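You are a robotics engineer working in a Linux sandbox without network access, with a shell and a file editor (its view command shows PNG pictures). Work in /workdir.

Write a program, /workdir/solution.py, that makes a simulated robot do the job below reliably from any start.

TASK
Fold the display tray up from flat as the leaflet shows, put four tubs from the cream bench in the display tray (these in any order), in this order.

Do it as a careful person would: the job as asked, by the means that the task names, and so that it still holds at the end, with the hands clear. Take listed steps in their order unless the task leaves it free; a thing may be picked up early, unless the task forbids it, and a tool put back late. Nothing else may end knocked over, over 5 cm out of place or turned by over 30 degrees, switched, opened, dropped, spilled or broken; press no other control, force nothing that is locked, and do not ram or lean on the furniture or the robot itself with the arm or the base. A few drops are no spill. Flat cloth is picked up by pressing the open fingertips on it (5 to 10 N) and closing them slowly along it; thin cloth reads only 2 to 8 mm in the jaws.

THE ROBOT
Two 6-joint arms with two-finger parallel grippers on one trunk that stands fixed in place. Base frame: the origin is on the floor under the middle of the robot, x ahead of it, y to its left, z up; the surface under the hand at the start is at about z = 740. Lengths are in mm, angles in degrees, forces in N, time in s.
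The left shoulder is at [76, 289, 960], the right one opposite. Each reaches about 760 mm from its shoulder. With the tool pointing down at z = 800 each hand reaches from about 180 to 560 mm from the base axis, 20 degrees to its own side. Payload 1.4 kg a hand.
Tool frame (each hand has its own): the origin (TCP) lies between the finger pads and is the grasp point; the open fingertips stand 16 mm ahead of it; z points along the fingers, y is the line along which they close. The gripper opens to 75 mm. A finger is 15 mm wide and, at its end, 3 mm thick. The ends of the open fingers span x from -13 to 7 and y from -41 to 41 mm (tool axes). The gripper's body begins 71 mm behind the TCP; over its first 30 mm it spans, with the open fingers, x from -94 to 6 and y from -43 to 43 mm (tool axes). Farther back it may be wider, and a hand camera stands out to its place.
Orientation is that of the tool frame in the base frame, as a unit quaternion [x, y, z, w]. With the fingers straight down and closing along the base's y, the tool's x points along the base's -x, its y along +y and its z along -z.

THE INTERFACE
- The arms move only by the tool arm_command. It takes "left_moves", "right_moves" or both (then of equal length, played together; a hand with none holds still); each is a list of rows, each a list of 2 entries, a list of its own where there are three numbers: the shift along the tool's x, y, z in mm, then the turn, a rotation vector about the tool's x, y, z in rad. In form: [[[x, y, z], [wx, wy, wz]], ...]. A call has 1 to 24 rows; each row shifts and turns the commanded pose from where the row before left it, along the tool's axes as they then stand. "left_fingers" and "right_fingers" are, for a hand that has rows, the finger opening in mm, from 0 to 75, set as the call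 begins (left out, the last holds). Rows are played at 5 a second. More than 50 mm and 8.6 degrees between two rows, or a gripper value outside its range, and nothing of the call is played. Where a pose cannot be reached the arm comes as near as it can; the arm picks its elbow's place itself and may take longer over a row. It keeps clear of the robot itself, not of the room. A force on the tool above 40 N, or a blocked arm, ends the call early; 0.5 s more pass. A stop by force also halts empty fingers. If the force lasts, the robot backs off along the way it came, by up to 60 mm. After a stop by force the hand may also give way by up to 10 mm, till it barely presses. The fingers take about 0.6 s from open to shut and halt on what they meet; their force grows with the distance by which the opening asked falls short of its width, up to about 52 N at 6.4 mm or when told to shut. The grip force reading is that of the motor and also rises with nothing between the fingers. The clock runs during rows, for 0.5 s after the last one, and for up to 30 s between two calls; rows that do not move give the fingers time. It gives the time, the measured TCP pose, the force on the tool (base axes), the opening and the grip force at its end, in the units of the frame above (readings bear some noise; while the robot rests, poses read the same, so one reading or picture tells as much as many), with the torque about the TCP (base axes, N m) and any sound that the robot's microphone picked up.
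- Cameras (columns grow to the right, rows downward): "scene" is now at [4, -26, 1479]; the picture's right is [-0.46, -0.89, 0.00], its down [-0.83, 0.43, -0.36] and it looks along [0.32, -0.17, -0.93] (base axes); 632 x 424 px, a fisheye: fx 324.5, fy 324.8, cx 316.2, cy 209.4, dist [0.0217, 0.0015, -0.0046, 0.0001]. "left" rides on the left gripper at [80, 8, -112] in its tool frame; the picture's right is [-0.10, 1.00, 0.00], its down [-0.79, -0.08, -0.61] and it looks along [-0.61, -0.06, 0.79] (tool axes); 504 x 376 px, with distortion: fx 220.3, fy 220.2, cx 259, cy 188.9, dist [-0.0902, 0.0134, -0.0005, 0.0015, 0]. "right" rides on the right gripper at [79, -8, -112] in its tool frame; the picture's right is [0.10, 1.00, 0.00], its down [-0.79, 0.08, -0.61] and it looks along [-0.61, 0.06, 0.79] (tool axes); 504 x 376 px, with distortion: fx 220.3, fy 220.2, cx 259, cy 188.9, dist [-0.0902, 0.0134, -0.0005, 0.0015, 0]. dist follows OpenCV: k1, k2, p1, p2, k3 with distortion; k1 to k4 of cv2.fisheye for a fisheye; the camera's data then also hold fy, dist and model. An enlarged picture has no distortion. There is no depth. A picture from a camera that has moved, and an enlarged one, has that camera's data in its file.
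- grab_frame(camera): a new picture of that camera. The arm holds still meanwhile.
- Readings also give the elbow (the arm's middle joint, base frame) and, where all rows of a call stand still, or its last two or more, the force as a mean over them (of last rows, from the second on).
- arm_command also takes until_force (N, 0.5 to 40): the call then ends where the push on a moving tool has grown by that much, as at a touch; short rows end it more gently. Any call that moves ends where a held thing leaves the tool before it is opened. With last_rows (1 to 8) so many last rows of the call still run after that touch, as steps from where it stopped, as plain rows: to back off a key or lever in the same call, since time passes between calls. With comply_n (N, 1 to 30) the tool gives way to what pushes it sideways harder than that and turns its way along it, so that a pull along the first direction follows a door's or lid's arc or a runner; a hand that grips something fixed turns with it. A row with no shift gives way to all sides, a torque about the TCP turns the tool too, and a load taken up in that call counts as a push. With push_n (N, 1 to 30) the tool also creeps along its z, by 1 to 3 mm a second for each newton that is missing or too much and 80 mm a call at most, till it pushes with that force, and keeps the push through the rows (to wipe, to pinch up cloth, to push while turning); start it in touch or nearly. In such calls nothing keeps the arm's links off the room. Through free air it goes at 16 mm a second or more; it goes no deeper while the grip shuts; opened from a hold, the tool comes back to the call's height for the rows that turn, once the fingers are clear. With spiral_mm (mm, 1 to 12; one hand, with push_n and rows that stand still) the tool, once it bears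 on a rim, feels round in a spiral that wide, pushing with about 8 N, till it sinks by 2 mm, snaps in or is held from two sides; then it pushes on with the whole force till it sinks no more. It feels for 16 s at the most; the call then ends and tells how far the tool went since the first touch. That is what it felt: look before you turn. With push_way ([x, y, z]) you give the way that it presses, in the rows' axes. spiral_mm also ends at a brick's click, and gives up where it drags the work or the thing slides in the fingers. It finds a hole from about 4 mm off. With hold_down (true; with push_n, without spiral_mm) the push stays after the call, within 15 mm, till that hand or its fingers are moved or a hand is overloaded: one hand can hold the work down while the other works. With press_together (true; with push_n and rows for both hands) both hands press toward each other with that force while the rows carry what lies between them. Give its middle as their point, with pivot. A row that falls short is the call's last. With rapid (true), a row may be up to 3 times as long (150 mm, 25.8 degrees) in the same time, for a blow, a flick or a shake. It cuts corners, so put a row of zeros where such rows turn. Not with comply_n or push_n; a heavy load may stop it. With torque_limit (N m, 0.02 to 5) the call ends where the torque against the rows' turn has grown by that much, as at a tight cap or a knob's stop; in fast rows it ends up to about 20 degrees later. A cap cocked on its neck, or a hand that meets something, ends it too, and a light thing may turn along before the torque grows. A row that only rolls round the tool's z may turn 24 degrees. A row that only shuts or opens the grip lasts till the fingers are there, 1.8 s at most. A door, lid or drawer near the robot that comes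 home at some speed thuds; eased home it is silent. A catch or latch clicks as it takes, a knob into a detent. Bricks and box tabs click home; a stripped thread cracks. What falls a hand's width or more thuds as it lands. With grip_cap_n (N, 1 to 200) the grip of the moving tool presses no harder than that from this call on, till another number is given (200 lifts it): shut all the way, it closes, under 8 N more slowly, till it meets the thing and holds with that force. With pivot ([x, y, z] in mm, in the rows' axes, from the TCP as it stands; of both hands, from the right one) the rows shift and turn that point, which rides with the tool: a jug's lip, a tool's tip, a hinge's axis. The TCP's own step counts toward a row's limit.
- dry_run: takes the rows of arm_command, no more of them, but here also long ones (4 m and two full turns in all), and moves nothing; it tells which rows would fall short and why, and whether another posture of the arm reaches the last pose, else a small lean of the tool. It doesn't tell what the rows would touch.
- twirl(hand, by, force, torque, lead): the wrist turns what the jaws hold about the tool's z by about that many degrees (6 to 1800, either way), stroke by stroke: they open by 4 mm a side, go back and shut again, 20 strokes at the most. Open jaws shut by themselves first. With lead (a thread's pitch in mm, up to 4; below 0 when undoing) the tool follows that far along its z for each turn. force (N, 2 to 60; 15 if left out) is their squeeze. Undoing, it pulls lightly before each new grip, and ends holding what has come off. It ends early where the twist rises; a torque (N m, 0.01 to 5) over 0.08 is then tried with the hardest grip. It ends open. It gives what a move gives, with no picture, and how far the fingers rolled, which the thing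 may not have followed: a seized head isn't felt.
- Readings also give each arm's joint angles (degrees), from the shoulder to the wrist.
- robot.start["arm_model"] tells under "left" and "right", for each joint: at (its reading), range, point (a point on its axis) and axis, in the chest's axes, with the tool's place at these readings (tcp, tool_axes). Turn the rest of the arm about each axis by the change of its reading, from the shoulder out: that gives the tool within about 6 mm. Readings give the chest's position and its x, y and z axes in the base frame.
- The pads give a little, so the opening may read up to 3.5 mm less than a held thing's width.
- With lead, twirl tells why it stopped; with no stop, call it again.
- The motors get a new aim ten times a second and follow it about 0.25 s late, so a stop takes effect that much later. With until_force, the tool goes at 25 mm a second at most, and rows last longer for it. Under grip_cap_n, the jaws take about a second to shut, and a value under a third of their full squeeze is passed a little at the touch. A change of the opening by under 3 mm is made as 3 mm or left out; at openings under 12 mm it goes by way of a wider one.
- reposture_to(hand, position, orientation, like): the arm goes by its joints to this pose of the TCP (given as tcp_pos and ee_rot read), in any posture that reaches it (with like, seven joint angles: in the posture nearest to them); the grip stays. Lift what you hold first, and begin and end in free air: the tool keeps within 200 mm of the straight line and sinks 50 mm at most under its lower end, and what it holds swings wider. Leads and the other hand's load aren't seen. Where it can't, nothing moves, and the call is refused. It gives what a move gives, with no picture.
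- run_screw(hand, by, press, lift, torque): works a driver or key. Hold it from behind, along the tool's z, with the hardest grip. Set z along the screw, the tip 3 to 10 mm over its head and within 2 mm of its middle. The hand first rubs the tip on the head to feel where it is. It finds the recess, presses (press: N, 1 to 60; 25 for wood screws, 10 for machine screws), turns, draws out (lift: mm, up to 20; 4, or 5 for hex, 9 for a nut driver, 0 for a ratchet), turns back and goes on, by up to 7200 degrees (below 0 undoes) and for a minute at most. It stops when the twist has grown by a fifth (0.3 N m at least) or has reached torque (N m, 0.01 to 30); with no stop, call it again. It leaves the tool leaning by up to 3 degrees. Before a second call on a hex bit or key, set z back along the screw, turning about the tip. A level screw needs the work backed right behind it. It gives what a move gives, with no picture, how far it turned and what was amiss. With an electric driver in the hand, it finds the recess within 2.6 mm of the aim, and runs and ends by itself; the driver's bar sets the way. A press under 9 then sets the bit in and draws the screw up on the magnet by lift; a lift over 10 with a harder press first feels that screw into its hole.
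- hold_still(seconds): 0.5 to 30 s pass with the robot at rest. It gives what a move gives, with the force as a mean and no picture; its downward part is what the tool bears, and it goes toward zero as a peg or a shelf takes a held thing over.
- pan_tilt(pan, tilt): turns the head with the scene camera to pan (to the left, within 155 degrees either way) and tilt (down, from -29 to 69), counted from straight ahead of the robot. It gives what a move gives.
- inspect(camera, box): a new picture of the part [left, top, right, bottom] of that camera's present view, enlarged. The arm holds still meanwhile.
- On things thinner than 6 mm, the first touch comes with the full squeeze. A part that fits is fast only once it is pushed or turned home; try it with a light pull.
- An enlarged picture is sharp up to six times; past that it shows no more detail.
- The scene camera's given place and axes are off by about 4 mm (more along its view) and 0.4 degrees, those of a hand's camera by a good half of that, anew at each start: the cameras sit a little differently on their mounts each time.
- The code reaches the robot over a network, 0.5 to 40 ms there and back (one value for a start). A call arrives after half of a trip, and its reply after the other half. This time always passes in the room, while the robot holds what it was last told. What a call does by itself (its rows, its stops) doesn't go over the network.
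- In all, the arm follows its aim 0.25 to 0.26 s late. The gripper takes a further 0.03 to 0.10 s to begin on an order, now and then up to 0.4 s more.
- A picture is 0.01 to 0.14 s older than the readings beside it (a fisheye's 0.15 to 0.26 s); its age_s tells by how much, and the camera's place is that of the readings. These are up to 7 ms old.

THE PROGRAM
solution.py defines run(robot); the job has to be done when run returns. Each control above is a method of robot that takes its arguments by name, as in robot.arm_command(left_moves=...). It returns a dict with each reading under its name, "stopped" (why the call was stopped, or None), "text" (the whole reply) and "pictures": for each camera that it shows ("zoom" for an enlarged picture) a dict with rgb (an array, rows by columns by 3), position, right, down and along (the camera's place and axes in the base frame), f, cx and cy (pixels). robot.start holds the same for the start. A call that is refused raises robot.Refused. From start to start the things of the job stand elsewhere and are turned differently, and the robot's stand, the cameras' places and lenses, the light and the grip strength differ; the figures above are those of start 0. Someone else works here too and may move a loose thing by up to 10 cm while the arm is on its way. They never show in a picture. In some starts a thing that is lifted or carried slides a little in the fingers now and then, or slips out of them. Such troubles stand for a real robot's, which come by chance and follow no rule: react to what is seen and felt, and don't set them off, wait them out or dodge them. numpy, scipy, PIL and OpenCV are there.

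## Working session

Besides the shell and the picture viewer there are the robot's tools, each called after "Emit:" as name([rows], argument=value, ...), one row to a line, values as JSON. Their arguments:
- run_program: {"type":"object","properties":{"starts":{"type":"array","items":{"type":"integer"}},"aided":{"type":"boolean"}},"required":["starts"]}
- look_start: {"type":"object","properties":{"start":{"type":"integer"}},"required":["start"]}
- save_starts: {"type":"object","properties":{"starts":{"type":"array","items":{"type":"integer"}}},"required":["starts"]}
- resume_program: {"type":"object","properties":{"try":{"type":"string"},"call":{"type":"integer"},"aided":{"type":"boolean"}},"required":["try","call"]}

Start 0 reads:
t: 0.0
left_tcp_pos: [323.3, 90.5, 952.9]
left_ee_rot: [0.004, 1.0, 0.001, 0.005]
left_ft_force: [-0.3, -0.8, 0.6]
left_ft_torque: [0.01, 0.01, -0.02]
left_gripper_width: 75.0
left_grip_force: 0.0
left_joint angles: [34.5, 21.9, 0.0, 84.5, 73.2, 90.4, 34.0]
left_elbow: [157.0, 233.0, 1205.0]
right_tcp_pos: [294.2, -157.8, 1004.8]
right_ee_rot: [-0.004, 1.0, 0.004, 0.001]
right_ft_force: [-1.0, -0.6, 0.2]
right_ft_torque: [0.0, 0.0, 0.0]
right_gripper_width: 75.0
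right_grip_force: 0.0
right_joint angles: [26.9, 8.8, 0.0, 89.5, 81.4, 89.6, 26.4]
right_elbow: [114.1, -273.0, 1221.1]
chest position: [0.1, 0.0, 960.0]
chest axes: [[1.0, 0.0, 0.0], [0.0, 1.0, 0.0], [0.0, 0.0, 1.0]]
head pan, tilt: [-27.4, 68.8]
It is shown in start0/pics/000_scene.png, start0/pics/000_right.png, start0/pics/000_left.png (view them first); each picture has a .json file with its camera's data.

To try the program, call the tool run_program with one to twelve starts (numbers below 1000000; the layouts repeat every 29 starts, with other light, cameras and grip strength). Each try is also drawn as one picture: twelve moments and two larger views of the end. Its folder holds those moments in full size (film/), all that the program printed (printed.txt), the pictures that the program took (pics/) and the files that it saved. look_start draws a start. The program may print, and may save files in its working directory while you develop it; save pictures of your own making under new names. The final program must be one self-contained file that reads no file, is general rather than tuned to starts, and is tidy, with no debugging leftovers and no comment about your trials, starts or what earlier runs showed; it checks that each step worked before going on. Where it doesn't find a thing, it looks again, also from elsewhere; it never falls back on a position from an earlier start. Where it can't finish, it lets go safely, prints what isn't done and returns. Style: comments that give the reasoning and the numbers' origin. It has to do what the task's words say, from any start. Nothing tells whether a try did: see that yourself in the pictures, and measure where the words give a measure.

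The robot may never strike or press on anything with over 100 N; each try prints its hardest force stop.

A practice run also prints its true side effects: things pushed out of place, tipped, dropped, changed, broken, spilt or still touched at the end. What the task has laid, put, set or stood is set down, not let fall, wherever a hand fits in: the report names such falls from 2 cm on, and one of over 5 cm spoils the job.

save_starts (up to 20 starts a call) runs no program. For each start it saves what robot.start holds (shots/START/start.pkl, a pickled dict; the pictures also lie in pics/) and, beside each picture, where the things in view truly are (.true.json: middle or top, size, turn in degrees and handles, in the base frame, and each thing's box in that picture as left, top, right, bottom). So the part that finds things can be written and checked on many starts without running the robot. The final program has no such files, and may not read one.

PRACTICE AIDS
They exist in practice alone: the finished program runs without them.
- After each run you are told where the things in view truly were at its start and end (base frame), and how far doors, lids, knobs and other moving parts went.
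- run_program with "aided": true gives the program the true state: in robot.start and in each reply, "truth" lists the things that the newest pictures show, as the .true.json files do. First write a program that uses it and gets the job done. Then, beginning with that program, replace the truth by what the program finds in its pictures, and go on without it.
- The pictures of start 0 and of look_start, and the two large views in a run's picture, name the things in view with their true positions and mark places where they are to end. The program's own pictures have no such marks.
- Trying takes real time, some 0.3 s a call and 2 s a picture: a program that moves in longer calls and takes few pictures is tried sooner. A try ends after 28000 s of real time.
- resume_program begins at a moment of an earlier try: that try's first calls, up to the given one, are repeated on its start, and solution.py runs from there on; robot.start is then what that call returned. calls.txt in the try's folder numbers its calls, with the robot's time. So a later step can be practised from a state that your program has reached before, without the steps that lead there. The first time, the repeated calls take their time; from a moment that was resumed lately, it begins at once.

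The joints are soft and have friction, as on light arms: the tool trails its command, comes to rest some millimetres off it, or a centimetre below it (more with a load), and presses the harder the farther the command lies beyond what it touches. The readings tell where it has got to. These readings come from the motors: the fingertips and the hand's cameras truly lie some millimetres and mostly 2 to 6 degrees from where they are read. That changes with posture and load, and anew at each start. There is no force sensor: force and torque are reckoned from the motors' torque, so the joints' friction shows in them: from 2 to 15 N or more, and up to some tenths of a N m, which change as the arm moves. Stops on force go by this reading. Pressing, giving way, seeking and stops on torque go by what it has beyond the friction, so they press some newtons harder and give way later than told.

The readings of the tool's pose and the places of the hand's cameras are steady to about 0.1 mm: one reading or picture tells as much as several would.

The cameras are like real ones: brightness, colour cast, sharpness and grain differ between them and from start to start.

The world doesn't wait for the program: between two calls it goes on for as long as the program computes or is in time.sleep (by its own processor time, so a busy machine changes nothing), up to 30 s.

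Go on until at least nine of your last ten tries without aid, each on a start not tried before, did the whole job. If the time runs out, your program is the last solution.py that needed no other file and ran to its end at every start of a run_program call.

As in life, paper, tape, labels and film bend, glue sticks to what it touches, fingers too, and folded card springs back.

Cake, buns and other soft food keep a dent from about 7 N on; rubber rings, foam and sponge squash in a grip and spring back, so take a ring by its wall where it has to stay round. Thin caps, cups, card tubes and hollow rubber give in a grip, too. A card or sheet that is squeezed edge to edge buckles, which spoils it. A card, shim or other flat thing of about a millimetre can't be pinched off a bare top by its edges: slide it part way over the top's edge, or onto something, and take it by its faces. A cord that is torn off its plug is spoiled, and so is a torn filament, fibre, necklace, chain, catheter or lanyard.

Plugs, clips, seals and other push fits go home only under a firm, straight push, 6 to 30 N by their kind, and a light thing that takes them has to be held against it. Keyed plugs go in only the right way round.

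```bash
cd /workdir; ls -laR . | head -50; cat start0/pics/*.json; nproc; free -g; python3 -c "import sys; print(sys.version)"; pip list 2>/dev/null
```

```text
.:
total 16
drwxr-xr-x  4 agent agent 4096 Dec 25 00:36 .
drwxr-xr-x 22 root  root  4096 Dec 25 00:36 ..
drwxr-xr-x  2 agent agent 4096 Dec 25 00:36 pics
drwxr-xr-x  3 agent agent 4096 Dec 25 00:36 start0

./pics:
total 8
drwxr-xr-x 2 agent agent 4096 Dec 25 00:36 .
drwxr-xr-x 4 agent agent 4096 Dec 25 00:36 ..

./start0:
total 12
drwxr-xr-x 3 agent agent 4096 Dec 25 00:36 .
drwxr-xr-x 4 agent agent 4096 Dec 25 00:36 ..
drwxr-xr-x 2 agent agent 4096 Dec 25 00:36 pics

./start0/pics:
total 856
drwxr-xr-x 2 agent agent   4096 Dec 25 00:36 .
drwxr-xr-x 3 agent agent   4096 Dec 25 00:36 ..
-rw-r--r-- 1 agent agent    275 Jan  1  1970 000_left.json
-rw-r--r-- 1 agent agent 247428 Jan  1  1970 000_left.png
-rw-r--r-- 1 agent agent    276 Jan  1  1970 000_right.json
-rw-r--r-- 1 agent agent 233664 Jan  1  1970 000_right.png
-rw-r--r-- 1 agent agent    269 Jan  1  1970 000_scene.json
-rw-r--r-- 1 agent agent 365213 Jan  1  1970 000_scene.png
{"position": [242.5, 99.3, 1064.2], "right": [0.1055, 0.9944, 0.0007], "down": [0.7805, -0.0833, 0.6197], "along": [0.6163, -0.0648, -0.7849], "f": 220.3, "cx": 259.0, "cy": 188.9, "fy": 220.2, "dist": [-0.0902, 0.0134, -0.0005, 0.0015, 0], "model": "radial", "age_s": 0.029}{"position": [214.7, -168.7, 1116.0], "right": [-0.1062, 0.9943, 0.0077], "down": [0.7858, 0.0792, 0.6133], "along": [0.6092, 0.0712, -0.7897], "f": 220.3, "cx": 259.0, "cy": 188.9, "fy": 220.2, "dist": [-0.0902, 0.0134, -0.0005, 0.0015, 0], "model": "radial", "age_s": 0.053}{"position": [4.0, -26.0, 1479.0], "right": [-0.4604, -0.8877, 0.0], "down": [-0.8274, 0.4291, -0.3624], "along": [0.3217, -0.1668, -0.932],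 "f": 324.5, "cx": 316.2, "cy": 209.4, "fy": 324.8, "dist": [0.0217, 0.0015, -0.0046, 0.0001], "model": "fisheye", "age_s": 0.19}2
               total        used        free      shared  buff/cache   available
Mem:               3           0           3           0           0           3
Swap:              0           0           0
3.13.15 (main, Aug  5 2026, 12:25:43) [GCC 15.3.0]
```

View /workdir/start0/pics/000_scene.png

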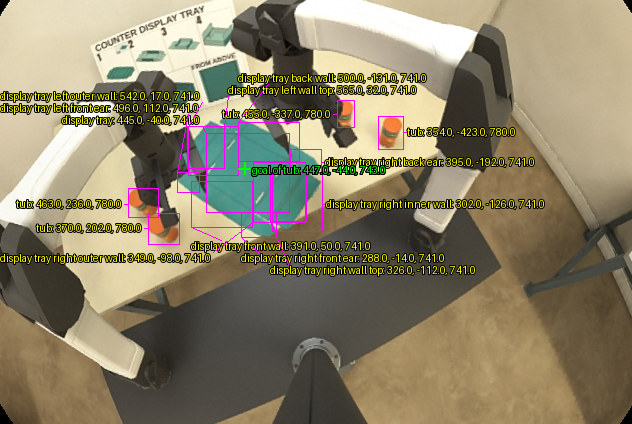

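View /workdir/start0/pics/000_right.png

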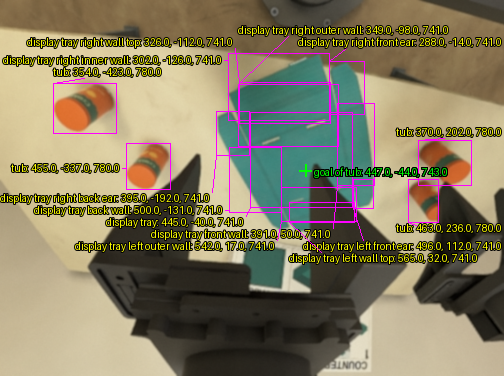

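View /workdir/start0/pics/000_left.png

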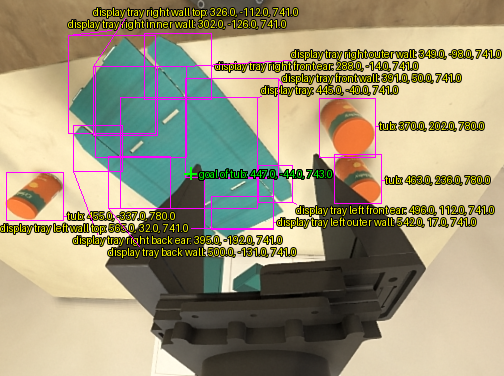

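Emit:
save_starts(starts=[0,1,2,3,4,5,6,7,8,9,10,11,12,13,14,15,16,17,18,19])

```text
shots/0: start.pkl, pics/000_scene.true.json, pics/000_right.true.json, pics/000_left.true.json
shots/1: start.pkl, pics/000_scene.true.json, pics/000_right.true.json, pics/000_left.true.json
shots/2: start.pkl, pics/000_scene.true.json, pics/000_right.true.json, pics/000_left.true.json
shots/3: start.pkl, pics/000_scene.true.json, pics/000_right.true.json, pics/000_left.true.json
shots/4: start.pkl, pics/000_scene.true.json, pics/000_right.true.json, pics/000_left.true.json
shots/5: start.pkl, pics/000_scene.true.json, pics/000_right.true.json, pics/000_left.true.json
shots/6: start.pkl, pics/000_scene.true.json, pics/000_right.true.json, pics/000_left.true.json
shots/7: start.pkl, pics/000_scene.true.json, pics/000_right.true.json, pics/000_left.true.json
shots/8: start.pkl, pics/000_scene.true.json, pics/000_right.true.json, pics/000_left.true.json
shots/9: start.pkl, pics/000_scene.true.json, pics/000_right.true.json, pics/000_left.true.json
shots/10: start.pkl, pics/000_scene.true.json, pics/000_right.true.json, pics/000_left.true.json
shots/11: start.pkl, pics/000_scene.true.json, pics/000_right.true.json, pics/000_left.true.json
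shots/12: start.pkl, pics/000_scene.true.json, pics/000_right.true.json, pics/000_left.true.json
shots/13: start.pkl, pics/000_scene.true.json, pics/000_right.true.json, pics/000_left.true.json
shots/14: start.pkl, pics/000_scene.true.json, pics/000_right.true.json, pics/000_left.true.json
shots/15: start.pkl, pics/000_scene.true.json, pics/000_right.true.json, pics/000_left.true.json
shots/16: start.pkl, pics/000_scene.true.json, pics/000_right.true.json, pics/000_left.true.json
shots/17: start.pkl, pics/000_scene.true.json, pics/000_right.true.json, pics/000_left.true.json
shots/18: start.pkl, pics/000_scene.true.json, pics/000_right.true.json, pics/000_left.true.json
shots/19: start.pkl, pics/000_scene.true.json, pics/000_right.true.json, pics/000_left.true.json
```

Emit:
save_starts(starts=[20,21,22,23,24,25,26,27,28])

```text
shots/20: start.pkl, pics/000_scene.true.json, pics/000_right.true.json, pics/000_left.true.json
shots/21: start.pkl, pics/000_scene.true.json, pics/000_right.true.json, pics/000_left.true.json
shots/22: start.pkl, pics/000_scene.true.json, pics/000_right.true.json, pics/000_left.true.json
shots/23: start.pkl, pics/000_scene.true.json, pics/000_right.true.json, pics/000_left.true.json
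shots/24: start.pkl, pics/000_scene.true.json, pics/000_right.true.json, pics/000_left.true.json
shots/25: start.pkl, pics/000_scene.true.json, pics/000_right.true.json, pics/000_left.true.json
shots/26: start.pkl, pics/000_scene.true.json, pics/000_right.true.json, pics/000_left.true.json
shots/27: start.pkl, pics/000_scene.true.json, pics/000_right.true.json, pics/000_left.true.json
shots/28: start.pkl, pics/000_scene.true.json, pics/000_right.true.json, pics/000_left.true.json
```

```bash
cd /workdir; ls -R shots/0; cat shots/0/pics/000_scene.true.json; echo; python3 -c "
import pickle
d=pickle.load(open('shots/0/start.pkl','rb'))
for k,v in d.items():
    if k=='pictures':
        for c,p in v.items(): print(c,{a:(b if a!='rgb' else b.shape) for a,b in p.items()})
    else: print(k,repr(v))
"; python3 -c "import cv2, scipy, numpy; print(cv2.__version__, scipy.__version__, numpy.__version__)"; python3 -c "import matplotlib"; python3 -c "import mujoco"
```

```text
shots/0:
pics
start.pkl

shots/0/pics:
000_left.json
000_left.png
000_left.true.json
000_right.json
000_right.png
000_right.true.json
000_scene.json
000_scene.png
000_scene.true.json
{"time_s": 0.0, "things": [{"name": "display tray", "centre": [445.0, -40.0, 741.0], "size": [176.0, 163.0, 3.0], "yaw": -149.0, "tilt": 0, "foot_top_z": [740.0, 743.0], "box": [206, 133, 289, 212]}, {"name": "tub", "centre": [370.0, 202.0, 780.0], "size": [49.0, 49.0, 80.0], "yaw": -117.0, "tilt": 0, "foot_top_z": [740.0, 820.0], "box": [148, 213, 179, 244]}, {"name": "display tray inside", "top": [447.0, -44.0, 743.0], "size": [132.0, 136.0], "yaw": -149.0}, {"name": "tub", "centre": [463.0, 236.0, 780.0], "size": [49.0, 49.0, 80.0], "yaw": -112.0, "tilt": 0, "foot_top_z": [740.0, 820.0], "box": [128, 188, 158, 217]}, {"name":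 "tub", "centre": [455.0, -337.0, 780.0], "size": [49.0, 49.0, 80.0], "yaw": -94.0, "tilt": 0, "foot_top_z": [740.0, 820.0], "box": [337, 100, 354, 127]}, {"name": "tub", "centre": [354.0, -423.0, 780.0], "size": [49.0, 49.0, 80.0], "yaw": -101.0, "tilt": 0, "foot_top_z": [740.0, 820.0], "box": [378, 116, 403, 149]}, {"name": "display tray front wall", "centre": [391.0, 50.0, 741.0], "moves": "turns", "axis": [0.86, 0.51, 0.0], "pivot": [403.0, 29.0, 741.0], "now": 0.0, "shut_open": [90.0, 0.0], "box": [191, 181, 252, 227]}, {"name": "display tray right front ear", "centre": [288.0, -14.0, 741.0], "handles": [[261.0, -34.0, 741.0]], "moves": "turns", "axis": [-0.51, 0.86, 0.0], "pivot": [318.0, 7.0, 741.0], "now": 0.0, "shut_open": [90.0, 0.0], "box": [241, 212, 276, 237]}, {"name": "display tray right inner wall", "centre": [302.0, -126.0, 741.0], "handles": [[289.0, -134.0, 741.0]], "moves": "turns", "axis": [-0.51, 0.86, 0.0], "pivot": [323.0, -114.0, 741.0], "now": 0.0, "shut_open": [90.0, 0.0], "box": [272, 172, 322, 231]}, {"name": "display tray right wall top", "centre": [326.0, -112.0, 741.0], "moves": "turns", "axis": [-0.51, 0.86, 0.0], "pivot": [329.0, -111.0, 741.0], "now": 0.0, "shut_open": [90.0, 0.0], "box": [270, 172, 306, 221]}, {"name": "display tray left front ear", "centre": [496.0, 112.0, 741.0], "handles": [[526.0, 125.0, 741.0]], "moves": "turns", "axis": [0.51, -0.86, 0.0], "pivot": [464.0, 94.0, 741.0], "now": 0.0, "shut_open": [90.0, 0.0], "box": [177, 172, 199, 192]}, {"name": "display tray right outer wall", "centre": [349.0, -98.0, 741.0], "moves": "turns", "axis": [-0.51, 0.86, 0.0], "pivot": [370.0, -86.0, 741.0], "now": 0.0, "shut_open": [90.0, 0.0], "box": [253, 162, 305, 222]}, {"name": "display tray right back ear", "centre": [395.0, -192.0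, 741.0], "handles": [[365.0, -206.0, 741.0]], "moves": "turns", "axis": [-0.51, 0.86, 0.0], "pivot": [427.0, -175.0, 741.0], "now": 0.0, "shut_open": [90.0, 0.0], "box": [290, 149, 321, 173]}, {"name": "display tray left outer wall", "centre": [542.0, 17.0, 741.0], "moves": "turns", "axis": [0.51, -0.86, 0.0], "pivot": [521.0, 5.0, 741.0], "now": 0.0, "shut_open": [90.0, 0.0], "box": [188, 126, 238, 175]}, {"name": "display tray left wall top", "centre": [565.0, 32.0, 741.0], "moves": "turns", "axis": [0.51, -0.86, 0.0], "pivot": [562.0, 30.0, 741.0], "now": 0.0, "shut_open": [90.0, 0.0], "box": [187, 126, 224, 168]}, {"name": "display tray back wall", "centre": [500.0, -131.0, 741.0], "moves": "turns", "axis": [-0.86, -0.51, 0.0], "pivot": [487.0, -110.0, 741.0], "now": 0.0, "shut_open": [90.0, 0.0], "box": [238, 122, 299, 161]}]}
stopped None
text 't: 0.0\nleft_tcp_pos: [323.3, 90.5, 952.9]\nleft_ee_rot: [0.004, 1.0, 0.001, 0.005]\nleft_ft_force: [-0.3, -0.8, 0.6]\nleft_ft_torque: [0.01, 0.01, -0.02]\nleft_gripper_width: 75.0\nleft_grip_force: 0.0\nleft_joint angles: [34.5, 21.9, 0.0, 84.5, 73.2, 90.4, 34.0]\nleft_elbow: [157.0, 233.0, 1205.0]\nright_tcp_pos: [294.2, -157.8, 1004.8]\nright_ee_rot: [-0.004, 1.0, 0.004, 0.001]\nright_ft_force: [-1.0, -0.6, 0.2]\nright_ft_torque: [0.0, 0.0, 0.0]\nright_gripper_width: 75.0\nright_grip_force: 0.0\nright_joint angles: [26.9, 8.8, 0.0, 89.5, 81.4, 89.6, 26.4]\nright_elbow: [114.1, -273.0, 1221.1]\nchest position: [0.1, 0.0, 960.0]\nchest axes: [[1.0, 0.0, 0.0], [0.0, 1.0, 0.0], [0.0, 0.0, 1.0]]\nhead pan, tilt: [-27.4, 68.8]'
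t 0.0
left_tcp_pos [323.3, 90.5, 952.9]
left_ee_rot [0.004, 1.0, 0.001, 0.005]
left_ft_force [-0.3, -0.8, 0.6]
left_ft_torque [0.01, 0.01, -0.02]
left_gripper_width 75.0
left_grip_force 0.0
left_joint angles [34.5, 21.9, 0.0, 84.5, 73.2, 90.4, 34.0]
left_elbow [157.0, 233.0, 1205.0]
right_tcp_pos [294.2, -157.8, 1004.8]
right_ee_rot [-0.004, 1.0, 0.004, 0.001]
right_ft_force [-1.0, -0.6, 0.2]
right_ft_torque [0.0, 0.0, 0.0]
right_gripper_width 75.0
right_grip_force 0.0
right_joint angles [26.9, 8.8, 0.0, 89.5, 81.4, 89.6, 26.4]
right_elbow [114.1, -273.0, 1221.1]
chest position [0.1, 0.0, 960.0]
chest axes [[1.0, 0.0, 0.0], [0.0, 1.0, 0.0], [0.0, 0.0, 1.0]]
head pan, tilt [-27.4, 68.8]
scene {'position': array([   4.,  -26., 1479.]), 'right': array([-0.4604, -0.8877,  0.    ]), 'down': array([-0.8274,  0.4291, -0.3624]), 'along': array([ 0.3217, -0.1668, -0.932 ]), 'f': 324.5, 'cx': 316.2, 'cy': 209.4, 'fy': 324.8, 'dist': array([ 0.0217,  0.0015, -0.0046,  0.0001]), 'model': 'fisheye', 'age_s': 0.19, 'rgb': (424, 632, 3)}
right {'position': array([ 214.7, -168.7, 1116. ]), 'right': array([-0.1062,  0.9943,  0.0077]), 'down': array([0.7858, 0.0792, 0.6133]), 'along': array([ 0.6092,  0.0712, -0.7897]), 'f': 220.3, 'cx': 259.0, 'cy': 188.9, 'fy': 220.2, 'dist': array([-0.0902,  0.0134, -0.0005,  0.0015,  0.    ]), 'model': 'radial', 'age_s': 0.053, 'rgb': (376, 504, 3)}
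left {'position': array([ 242.5,   99.3, 1064.2]), 'right': array([1.055e-01, 9.944e-01, 7.000e-04]), 'down': array([ 0.7805, -0.0833,  0.6197]), 'along': array([ 0.6163, -0.0648, -0.7849]), 'f': 220.3, 'cx': 259.0, 'cy': 188.9, 'fy': 220.2, 'dist': array([-0.0902,  0.0134, -0.0005,  0.0015,  0.    ]), 'model': 'radial', 'age_s': 0.029, 'rgb': (376, 504, 3)}
arm_model {'left': {'at': [34.49, 21.86, 0.0, 84.54, 73.16, 90.37, 34.02], 'range': [[-148.0, 173.0], [-88.0, 118.0], [0.0, 0.0], [2.0, 175.0], [-88.0, 88.0], [2.0, 178.0], [-118.0, 118.0]], 'point': [[60.0, 300.0, -40.9], [76.5, 288.7, 0.0], [76.5, 288.7, 0.0], [157.5, 233.0, 245.0], [365.2, 90.3, 233.4], [398.2, 67.6, 159.7], [366.0, 90.0, 124.1]], 'axis': [[0.0, 0.0, -1.0], [0.5663, 0.8242, 0.0], [0.0, 0.0, 0.0], [0.5663, 0.8242, 0.0], [0.5663, 0.8242, 0.0], [0.8242, -0.5663, 0.0076], [-0.01, -0.001, 1.0]], 'slides': [False, False, False, False, False, False, False], 'tcp': [323.3, 90.5, -7.3], 'tool_axes': [[-0.9999, 0.0082, -0.01], [0.0082, 1.0, 0.0011], [0.01, 0.001, -1.0]]}, 'right': {'at': [26.9, 8.78, 0.0, 89.47, 81.44, 89.56, 26.43], 'range': [[-148.0, 173.0], [-88.0, 118.0], [0.0, 0.0], [2.0, 175.0], [-88.0, 88.0], [2.0, 178.0], [-118.0, 118.0]], 'point': [[60.0, -300.0, -40.9], [77.8, -290.9, 0.0], [77.8, -290.9, 0.0], [113.8, -272.7, 260.9], [337.6, -159.1, 285.1], [373.2, -141.1, 211.4], [338.1, -158.6, 175.9]], 'axis': [[0.0, 0.0, 1.0], [-0.4525, 0.8918, 0.0], [0.0, 0.0, 0.0], [-0.4525, 0.8918, 0.0], [-0.4525, 0.8918, 0.0], [-0.8917, -0.4525, -0.0054], [0.0014, 0.0092, -1.0]], 'slides': [False, False, False, False, False, False, False], 'tcp': [294.2, -157.8, 44.8], 'tool_axes': [[-1.0, -0.0083, -0.0014], [-0.0083, 0.9999, 0.0092], [0.0014, 0.0092, -1.0]]}}
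4.12.0 1.16.1 2.3.5Traceback (most recent call last):
  File "<string>", line 1, in <module>
    import matplotlib
ModuleNotFoundError: No module named 'matplotlib'
```

View /workdir/shots/0/pics/000_scene.png

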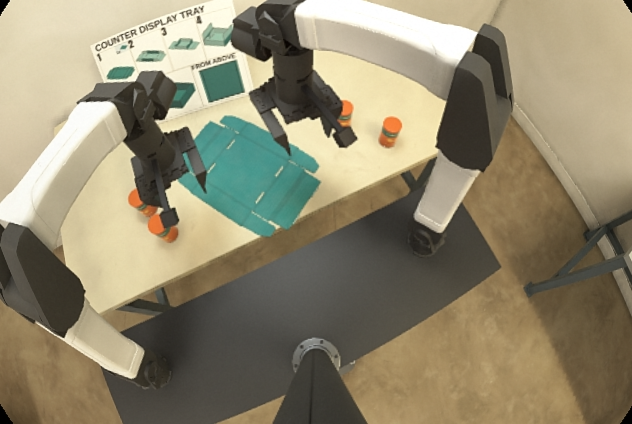

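```bash
cd /workdir; python3 -c "import mujoco; print(mujoco.__version__)"; cat > summ.py <<'E'
import json,pickle,numpy as np
for s in range(29):
    th={}
    for c in ['scene','left','right']:
        d=json.load(open(f'shots/{s}/pics/000_{c}.true.json'))
        for t in d['things']:
            key=t['name'] if t['name']!='tub' else 'tub'+str(t['centre'])
            th[key]=t
    st=pickle.load(open(f'shots/{s}/start.pkl','rb'))
    tr=th['display tray']
    print(s,tr['centre'],tr['size'],tr['yaw'],th.get('display tray inside',{}).get('size'),[ (t['centre'][:2]) for k,t in th.items() if k.startswith('tub')],[t['size'] for k,t in th.items() if k.startswith('tub')][0], st['head pan, tilt'], [k for k in th if not k.startswith('tub') and not k.startswith('display')], st['chest position'])
E
python3 summ.py
python3 -c "
import cv2,numpy as np
ims=[cv2.imread(f'shots/{s}/pics/000_scene.png') for s in range(12)]
cv2.imwrite('m.png',np.vstack([np.hstack(ims[i*3:i*3+3]) for i in range(4)]))
"
```

```text
3.10.0
0 [445.0, -40.0, 741.0] [176.0, 163.0, 3.0] -149.0 [132.0, 136.0] [[370.0, 202.0], [463.0, 236.0], [455.0, -337.0], [354.0, -423.0]] [49.0, 49.0, 80.0] [-27.4, 68.8] [] [0.1, 0.0, 960.0]
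1 [510.0, -41.0, 741.0] [176.0, 163.0, 3.0] 78.0 [132.0, 136.0] [[366.0, -252.0], [367.0, 217.0], [390.0, -377.0], [543.0, 278.0]] [49.0, 49.0, 80.0] [-29.8, 46.3] [] [-0.1, -0.0, 960.1]
2 [519.0, 25.0, 741.0] [176.0, 163.0, 3.0] 46.0 [132.0, 136.0] [[547.0, -310.0], [434.0, 243.0], [401.0, -247.0], [461.0, 346.0]] [49.0, 49.0, 80.0] [8.2, 54.4] [] [-0.1, 0.1, 960.1]
3 [435.0, -38.0, 741.0] [176.0, 163.0, 3.0] 167.0 [132.0, 136.0] [[502.0, 242.0], [570.0, -294.0], [582.0, 367.0], [374.0, -246.0]] [49.0, 49.0, 80.0] [19.7, 62.5] [] [0.0, 0.2, 960.2]
4 [524.0, -1.0, 741.0] [176.0, 163.0, 3.0] 63.0 [132.0, 136.0] [[351.0, -205.0], [575.0, -259.0], [582.0, 268.0], [389.0, 256.0]] [49.0, 49.0, 80.0] [17.7, 68.8] [] [0.1, -0.0, 960.0]
5 [507.0, -121.0, 741.0] [176.0, 163.0, 3.0] 35.0 [132.0, 136.0] [[538.0, 133.0], [652.0, 157.0], [528.0, -379.0], [403.0, -378.0]] [49.0, 49.0, 80.0] [2.0, 60.6] [] [-0.0, -0.0, 960.0]
6 [471.0, 30.0, 741.0] [176.0, 163.0, 3.0] 46.0 [132.0, 136.0] [[341.0, 298.0], [386.0, 432.0], [509.0, -194.0], [378.0, -226.0]] [49.0, 49.0, 80.0] [5.4, 56.8] [] [0.1, 0.1, 960.0]
7 [474.0, -37.0, 741.0] [176.0, 163.0, 3.0] -108.0 [132.0, 136.0] [[435.0, 224.0], [410.0, -429.0], [539.0, 232.0], [403.0, -329.0]] [49.0, 49.0, 80.0] [-22.1, 53.9] [] [0.0, 0.2, 960.1]
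8 [368.0, -29.0, 741.0] [176.0, 163.0, 3.0] -99.0 [132.0, 136.0] [[289.0, -279.0], [495.0, -346.0], [410.0, 278.0], [298.0, 280.0]] [49.0, 49.0, 80.0] [9.0, 68.8] [] [0.0, 0.2, 960.0]
9 [449.0, -39.0, 741.0] [176.0, 163.0, 3.0] -108.0 [132.0, 136.0] [[424.0, 205.0], [560.0, 220.0], [570.0, -284.0], [447.0, -298.0]] [49.0, 49.0, 80.0] [23.5, 64.1] [] [-0.1, 0.1, 960.0]
10 [474.0, -71.0, 741.0] [176.0, 163.0, 3.0] -91.0 [132.0, 136.0] [[500.0, -453.0], [509.0, 251.0], [405.0, 200.0], [389.0, -304.0]] [49.0, 49.0, 80.0] [-13.1, 52.9] [] [0.1, 0.0, 960.1]
11 [484.0, 18.0, 741.0] [176.0, 163.0, 3.0] 117.0 [132.0, 136.0] [[261.0, -139.0], [302.0, 222.0], [351.0, -181.0], [445.0, 367.0]] [49.0, 49.0, 80.0] [15.9, 68.8] [] [0.1, 0.0, 960.0]
12 [518.0, 43.0, 741.0] [176.0, 163.0, 3.0] 71.0 [132.0, 136.0] [[495.0, -245.0], [591.0, -223.0], [418.0, 356.0], [535.0, 342.0]] [49.0, 49.0, 80.0] [27.6, 35.9] [] [0.1, 0.1, 960.1]
13 [453.0, 43.0, 741.0] [176.0, 163.0, 3.0] 87.0 [132.0, 136.0] [[577.0, 321.0], [313.0, -179.0], [364.0, -347.0], [377.0, 340.0]] [49.0, 49.0, 80.0] [26.4, 67.5] [] [-0.0, -0.0, 960.1]
14 [444.0, 29.0, 741.0] [176.0, 163.0, 3.0] 95.0 [132.0, 136.0] [[372.0, 295.0], [352.0, -309.0], [566.0, 321.0], [571.0, -208.0]] [49.0, 49.0, 80.0] [-11.2, 47.4] [] [0.2, 0.0, 960.1]
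15 [403.0, -2.0, 741.0] [176.0, 163.0, 3.0] 68.0 [132.0, 136.0] [[292.0, 317.0], [468.0, -287.0], [276.0, -301.0], [265.0, 232.0]] [49.0, 49.0, 80.0] [-8.2, 68.8] [] [-0.0, 0.0, 960.0]
16 [449.0, 111.0, 741.0] [176.0, 163.0, 3.0] -131.0 [132.0, 136.0] [[423.0, -136.0], [281.0, 324.0], [293.0, -137.0], [502.0, 355.0]] [49.0, 49.0, 80.0] [32.1, 46.2] [] [-0.1, -0.1, 960.1]
17 [516.0, 101.0, 741.0] [176.0, 163.0, 3.0] 123.0 [132.0, 136.0] [[523.0, -199.0], [625.0, -159.0], [301.0, 40.0], [362.0, 317.0]] [49.0, 49.0, 80.0] [-0.3, 60.8] [] [0.1, 0.2, 960.0]
18 [467.0, 12.0, 741.0] [176.0, 163.0, 3.0] -103.0 [132.0, 136.0] [[565.0, 298.0], [604.0, -266.0], [442.0, 319.0], [415.0, -240.0]] [49.0, 49.0, 80.0] [11.8, 67.5] [] [-0.0, 0.2, 960.0]
19 [493.0, 40.0, 741.0] [176.0, 163.0, 3.0] 27.0 [132.0, 136.0] [[480.0, 333.0], [497.0, -309.0], [502.0, -178.0], [449.0, 216.0]] [49.0, 49.0, 80.0] [-17.4, 54.6] [] [0.1, 0.1, 960.1]
20 [421.0, 42.0, 741.0] [176.0, 163.0, 3.0] -62.0 [132.0, 136.0] [[384.0, 345.0], [257.0, -255.0], [299.0, 269.0], [453.0, -345.0]] [49.0, 49.0, 80.0] [21.8, 68.8] [] [0.0, 0.0, 960.1]
21 [504.0, -61.0, 741.0] [176.0, 163.0, 3.0] -83.0 [132.0, 136.0] [[464.0, -385.0], [454.0, 218.0], [401.0, -294.0], [358.0, 219.0]] [49.0, 49.0, 80.0] [16.4, 41.1] [] [0.0, -0.0, 960.2]
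22 [503.0, 55.0, 741.0] [176.0, 163.0, 3.0] -106.0 [132.0, 136.0] [[391.0, 382.0], [328.0, 222.0], [353.0, -188.0], [531.0, -198.0]] [49.0, 49.0, 80.0] [35.0, 68.8] [] [-0.0, 0.0, 960.0]
23 [445.0, -43.0, 741.0] [176.0, 163.0, 3.0] 117.0 [132.0, 136.0] [[373.0, 314.0], [371.0, -327.0], [573.0, 258.0], [516.0, -294.0]] [49.0, 49.0, 80.0] [3.6, 68.8] [] [0.2, 0.1, 960.1]
24 [403.0, 10.0, 741.0] [176.0, 163.0, 3.0] -101.0 [132.0, 136.0] [[495.0, 258.0], [494.0, -277.0], [329.0, 260.0], [326.0, -283.0]] [49.0, 49.0, 80.0] [-17.4, 56.8] [] [-0.1, -0.1, 960.1]
25 [438.0, 89.0, 741.0] [176.0, 163.0, 3.0] 129.0 [132.0, 136.0] [[315.0, 339.0], [387.0, -214.0], [489.0, -302.0], [547.0, 288.0]] [49.0, 49.0, 80.0] [2.1, 39.7] [] [-0.1, 0.1, 960.1]
26 [445.0, -42.0, 741.0] [176.0, 163.0, 3.0] -52.0 [132.0, 136.0] [[501.0, -373.0], [360.0, 208.0], [402.0, -282.0], [366.0, 294.0]] [49.0, 49.0, 80.0] [23.2, 68.8] [] [0.1, 0.1, 960.1]
27 [419.0, 18.0, 741.0] [176.0, 163.0, 3.0] -115.0 [132.0, 136.0] [[465.0, 268.0], [282.0, 250.0], [456.0, -306.0], [305.0, -270.0]] [49.0, 49.0, 80.0] [5.3, 68.8] [] [-0.1, 0.0, 960.3]
28 [492.0, -66.0, 741.0] [176.0, 163.0, 3.0] -94.0 [132.0, 136.0] [[339.0, -258.0], [301.0, -342.0], [296.0, 257.0], [455.0, 282.0]] [49.0, 49.0, 80.0] [-29.0, 46.3] [] [0.0, 0.0, 960.0]
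```

View /workdir/m.png

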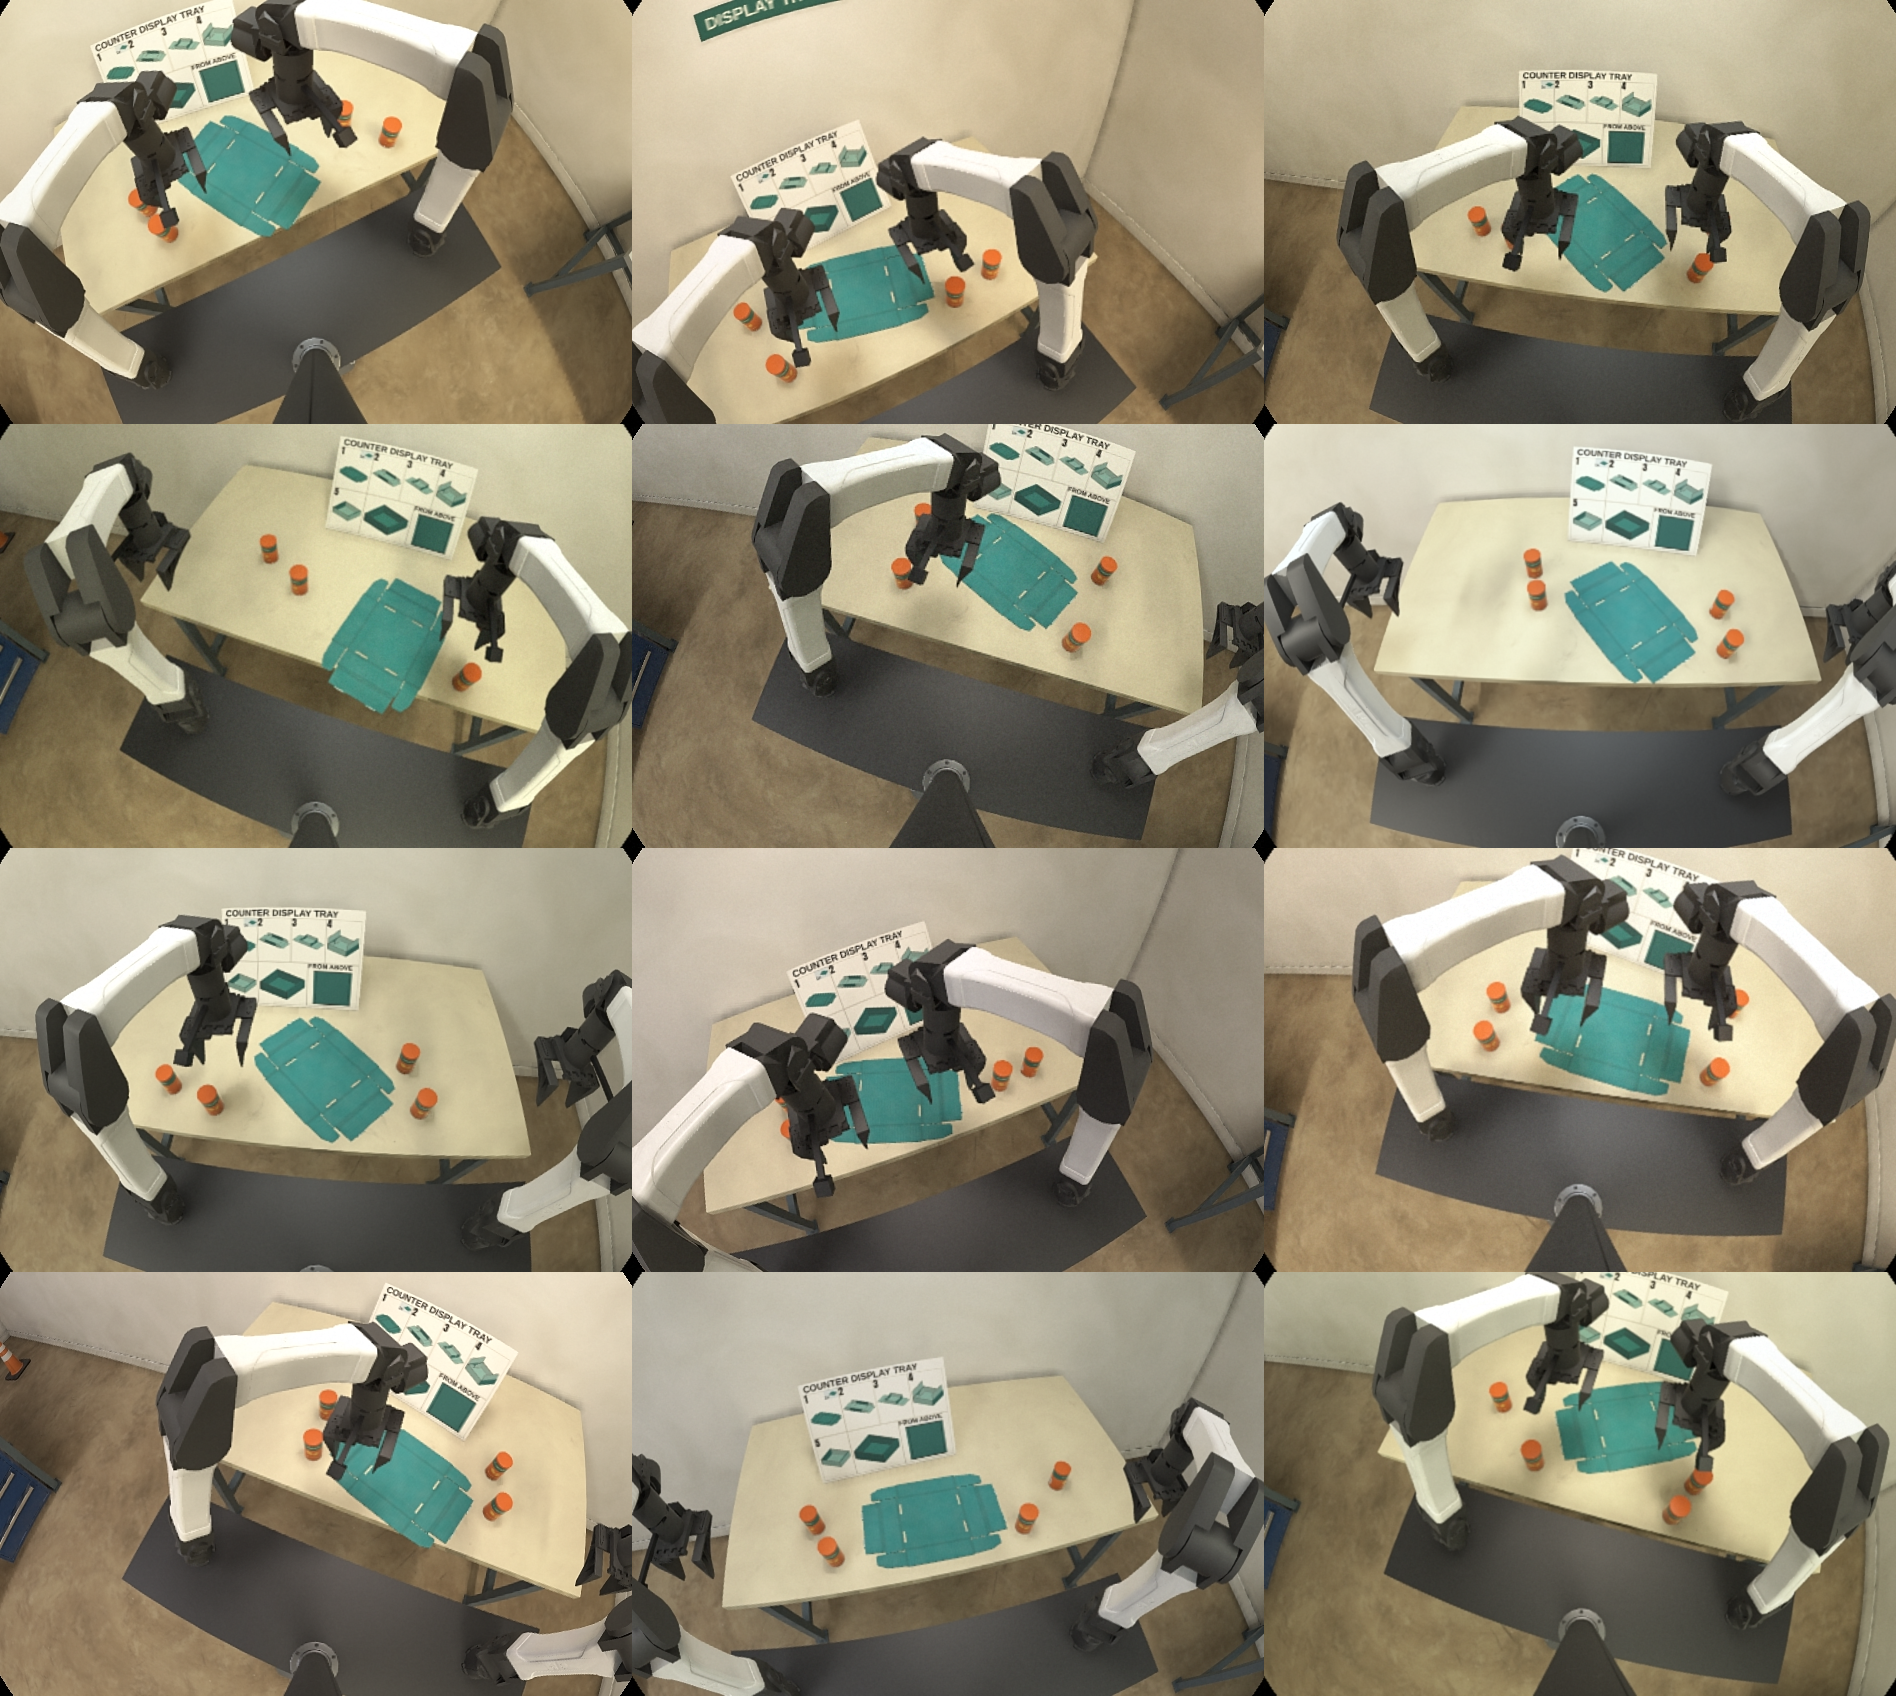

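```bash
cd /workdir; cat > solution.py <<'E'
import cv2, numpy as np, pickle
def run(robot):
    print(robot.start['text'])
    r=robot.inspect(camera='scene',box=[295,15,460,135])
    print(r['text'], {k:v for k,v in r['pictures']['zoom'].items() if k!='rgb'}, r['pictures']['zoom']['rgb'].shape)
    r=robot.inspect(camera='scene',box=[305,25,380,80])
    r=robot.inspect(camera='scene',box=[370,30,450,85])
    r=robot.inspect(camera='scene',box=[300,70,400,130])
    r=robot.inspect(camera='scene',box=[290,130,450,265])
    print(r['text'], {k:v for k,v in r['pictures']['zoom'].items() if k!='rgb'}, r['pictures']['zoom']['rgb'].shape)
    for t in r.get('truth',[]): print(t)
E
```

```text
(no output)
```

Emit:
run_program(starts=[5], aided=true)

```text
start 5: the program ran to its end; ended at 0 s after 5 calls; force stops 0; side effects: none; picture: runs/003_start5/film.png
truly, at the start (base frame, mm): display tray middle [507.0, -121.0, 741.0], turned 35.0 degrees; tub middle [538.0, 133.0, 780.0], turned -118.0 degrees; display tray inside top [504.0, -118.0, 743.0], turned 35.0 degrees; tub middle [652.0, 157.0, 780.0], turned -66.0 degrees; tub middle [528.0, -379.0, 780.0], turned -60.0 degrees; tub middle [403.0, -378.0, 780.0], turned -79.0 degrees; display tray left front ear middle [468.0, -277.0, 741.0], turned to 0.0 degrees (shut 90.0, open 0.0); display tray left inner wall middle [371.0, -218.0, 741.0], turned to 0.0 degrees (shut 90.0, open 0.0); display tray left wall top middle [393.0, -202.0, 741.0], turned to 0.0 degrees (shut 90.0, open 0.0)
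truly, at the end (base frame, mm): display tray middle [507.0, -121.0, 741.0], turned 35.0 degrees; tub middle [538.0, 133.0, 780.0], turned -118.0 degrees; display tray inside top [504.0, -118.0, 743.0], turned 35.0 degrees; tub middle [652.0, 157.0, 780.0], turned -66.0 degrees; tub middle [528.0, -379.0, 780.0], turned -60.0 degrees; tub middle [403.0, -378.0, 780.0], turned -79.0 degrees; display tray left front ear middle [468.0, -277.0, 741.0], turned to 0.0 degrees (shut 90.0, open 0.0); display tray left inner wall middle [371.0, -218.0, 741.0], turned to 0.0 degrees (shut 90.0, open 0.0); display tray left wall top middle [393.0, -202.0, 741.0], turned to 0.0 degrees (shut 90.0, open 0.0)
truly, parts that move: display tray left front ear turns from 90 (shut) to 0 (open) degrees: 0 at the start, 0 to 0 on the way, 0 at the end; display tray left inner wall turns from 90 (shut) to 0 (open) degrees: 0 at the start, 0 to 0 on the way, 0 at the end; display tray left wall top turns from 90 (shut) to 0 (open) degrees: 0 at the start, 0 to 0 on the way, 0 at the end
0, 79.8, 74.3, 90.4, -23.5]
left_elbow: [181.9, 354.0, 1197.9]
right_tcp_pos: [271.8, -580.3, 955.0]
right_ee_rot: [0.005, 1.0, -0.004, 0.001]
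right_ft_force: [0.3, 0.1, -0.1]
right_ft_torque: [-0.01, -0.01, -0.05]
right_gripper_width: 75.0
right_grip_force: 0.0
right_joint angles: [-47.5, 23.6, 0.0, 81.6, 74.3, 90.3, -46.9]
right_elbow: [145.0, -393.0, 1202.0]
chest position: [-0.0, -0.0, 960.0]
chest axes: [[1.0, 0.0, 0.0], [0.0, 1.0, 0.0], [0.0, 0.0, 1.0]]
head pan, tilt: [2.0, 60.6]
3.18 times; it has an f, cx and cy of its own {'position': array([  20.5,    2.4, 1487.8]), 'right': array([ 0.035 , -0.9994,  0.    ]), 'down': array([-0.8708, -0.0305, -0.4907]), 'along': array([ 0.4904,  0.0172, -0.8713]), 'f': 1031.0, 'cx': 75.9, 'cy': 811.5, 'age_s': 0.211} (632, 632, 3)
3.69 times; it has an f, cx and cy of its own {'position': array([  20.5,    2.4, 1487.8]), 'right': array([ 0.035 , -0.9994,  0.    ]), 'down': array([-0.8708, -0.0305, -0.4907]), 'along': array([ 0.4904,  0.0172, -0.8713]), 'f': 1198.8, 'cx': 98.9, 'cy': 364.3, 'age_s': 0.204} (632, 632, 3)
{'name': 'display tray', 'centre': [507.0, -121.0, 741.0], 'size': [176.0, 163.0, 3.0], 'yaw': 35.0, 'tilt': 0, 'foot_top_z': [740.0, 743.0]}
{'name': 'tub', 'centre': [538.0, 133.0, 780.0], 'size': [49.0, 49.0, 80.0], 'yaw': -118.0, 'tilt': 0, 'foot_top_z': [740.0, 820.0]}
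{'name': 'display tray inside', 'top': [504.0, -118.0, 743.0], 'size': [132.0, 136.0], 'yaw': 35.0}
{'name': 'tub', 'centre': [652.0, 157.0, 780.0], 'size': [49.0, 49.0, 80.0], 'yaw': -66.0, 'tilt': 0, 'foot_top_z': [740.0, 820.0]}
{'name': 'tub', 'centre': [528.0, -379.0, 780.0], 'size': [49.0, 49.0, 80.0], 'yaw': -60.0, 'tilt': 0, 'foot_top_z': [740.0, 820.0]}
{'name': 'tub', 'centre': [403.0, -378.0, 780.0], 'size': [49.0, 49.0, 80.0], 'yaw': -79.0, 'tilt': 0, 'foot_top_z': [740.0, 820.0]}
{'name': 'display tray left front ear', 'centre': [468.0, -277.0, 741.0], 'handles': [[439.0, -292.0, 741.0]], 'moves': 'turns', 'axis': [-0.58, 0.81, 0.0], 'pivot': [499.0, -257.0, 741.0], 'now': 0.0, 'shut_open': [90.0, 0.0]}
{'name': 'display tray left inner wall', 'centre': [371.0, -218.0, 741.0], 'handles': [[358.0, -227.0, 741.0]], 'moves': 'turns', 'axis': [-0.58, 0.81, 0.0], 'pivot': [390.0, -204.0, 741.0], 'now': 0.0, 'shut_open': [90.0, 0.0]}
{'name': 'display tray left wall top', 'centre': [393.0, -202.0, 741.0], 'moves': 'turns', 'axis': [-0.58, 0.81, 0.0], 'pivot': [396.0, -200.0, 741.0], 'now': 0.0, 'shut_open': [90.0, 0.0]}
```

```bash
cd /workdir; ls -R runs/003_start5; cat runs/003_start5/calls.txt
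```

```text
runs/003_start5:
calls.txt
film
film.png
pics
printed.txt
solution.py

runs/003_start5/film:
00_0s.png
01_0s.png
02_0s.png
03_0s.png
04_0s.png
05_0s.png
06_0s.png
07_0s.png
08_0s.png
09_0s.png
10_0s.png
11_0s.png

runs/003_start5/pics:
000_left.json
000_left.png
000_right.json
000_right.png
000_scene.json
000_scene.png
001_zoom.json
001_zoom.png
002_zoom.json
002_zoom.png
003_zoom.json
003_zoom.png
004_zoom.json
004_zoom.png
005_zoom.json
005_zoom.png
1 0.0 s inspect
2 0.1 s inspect
3 0.1 s inspect
4 0.2 s inspect
5 0.2 s inspect
```

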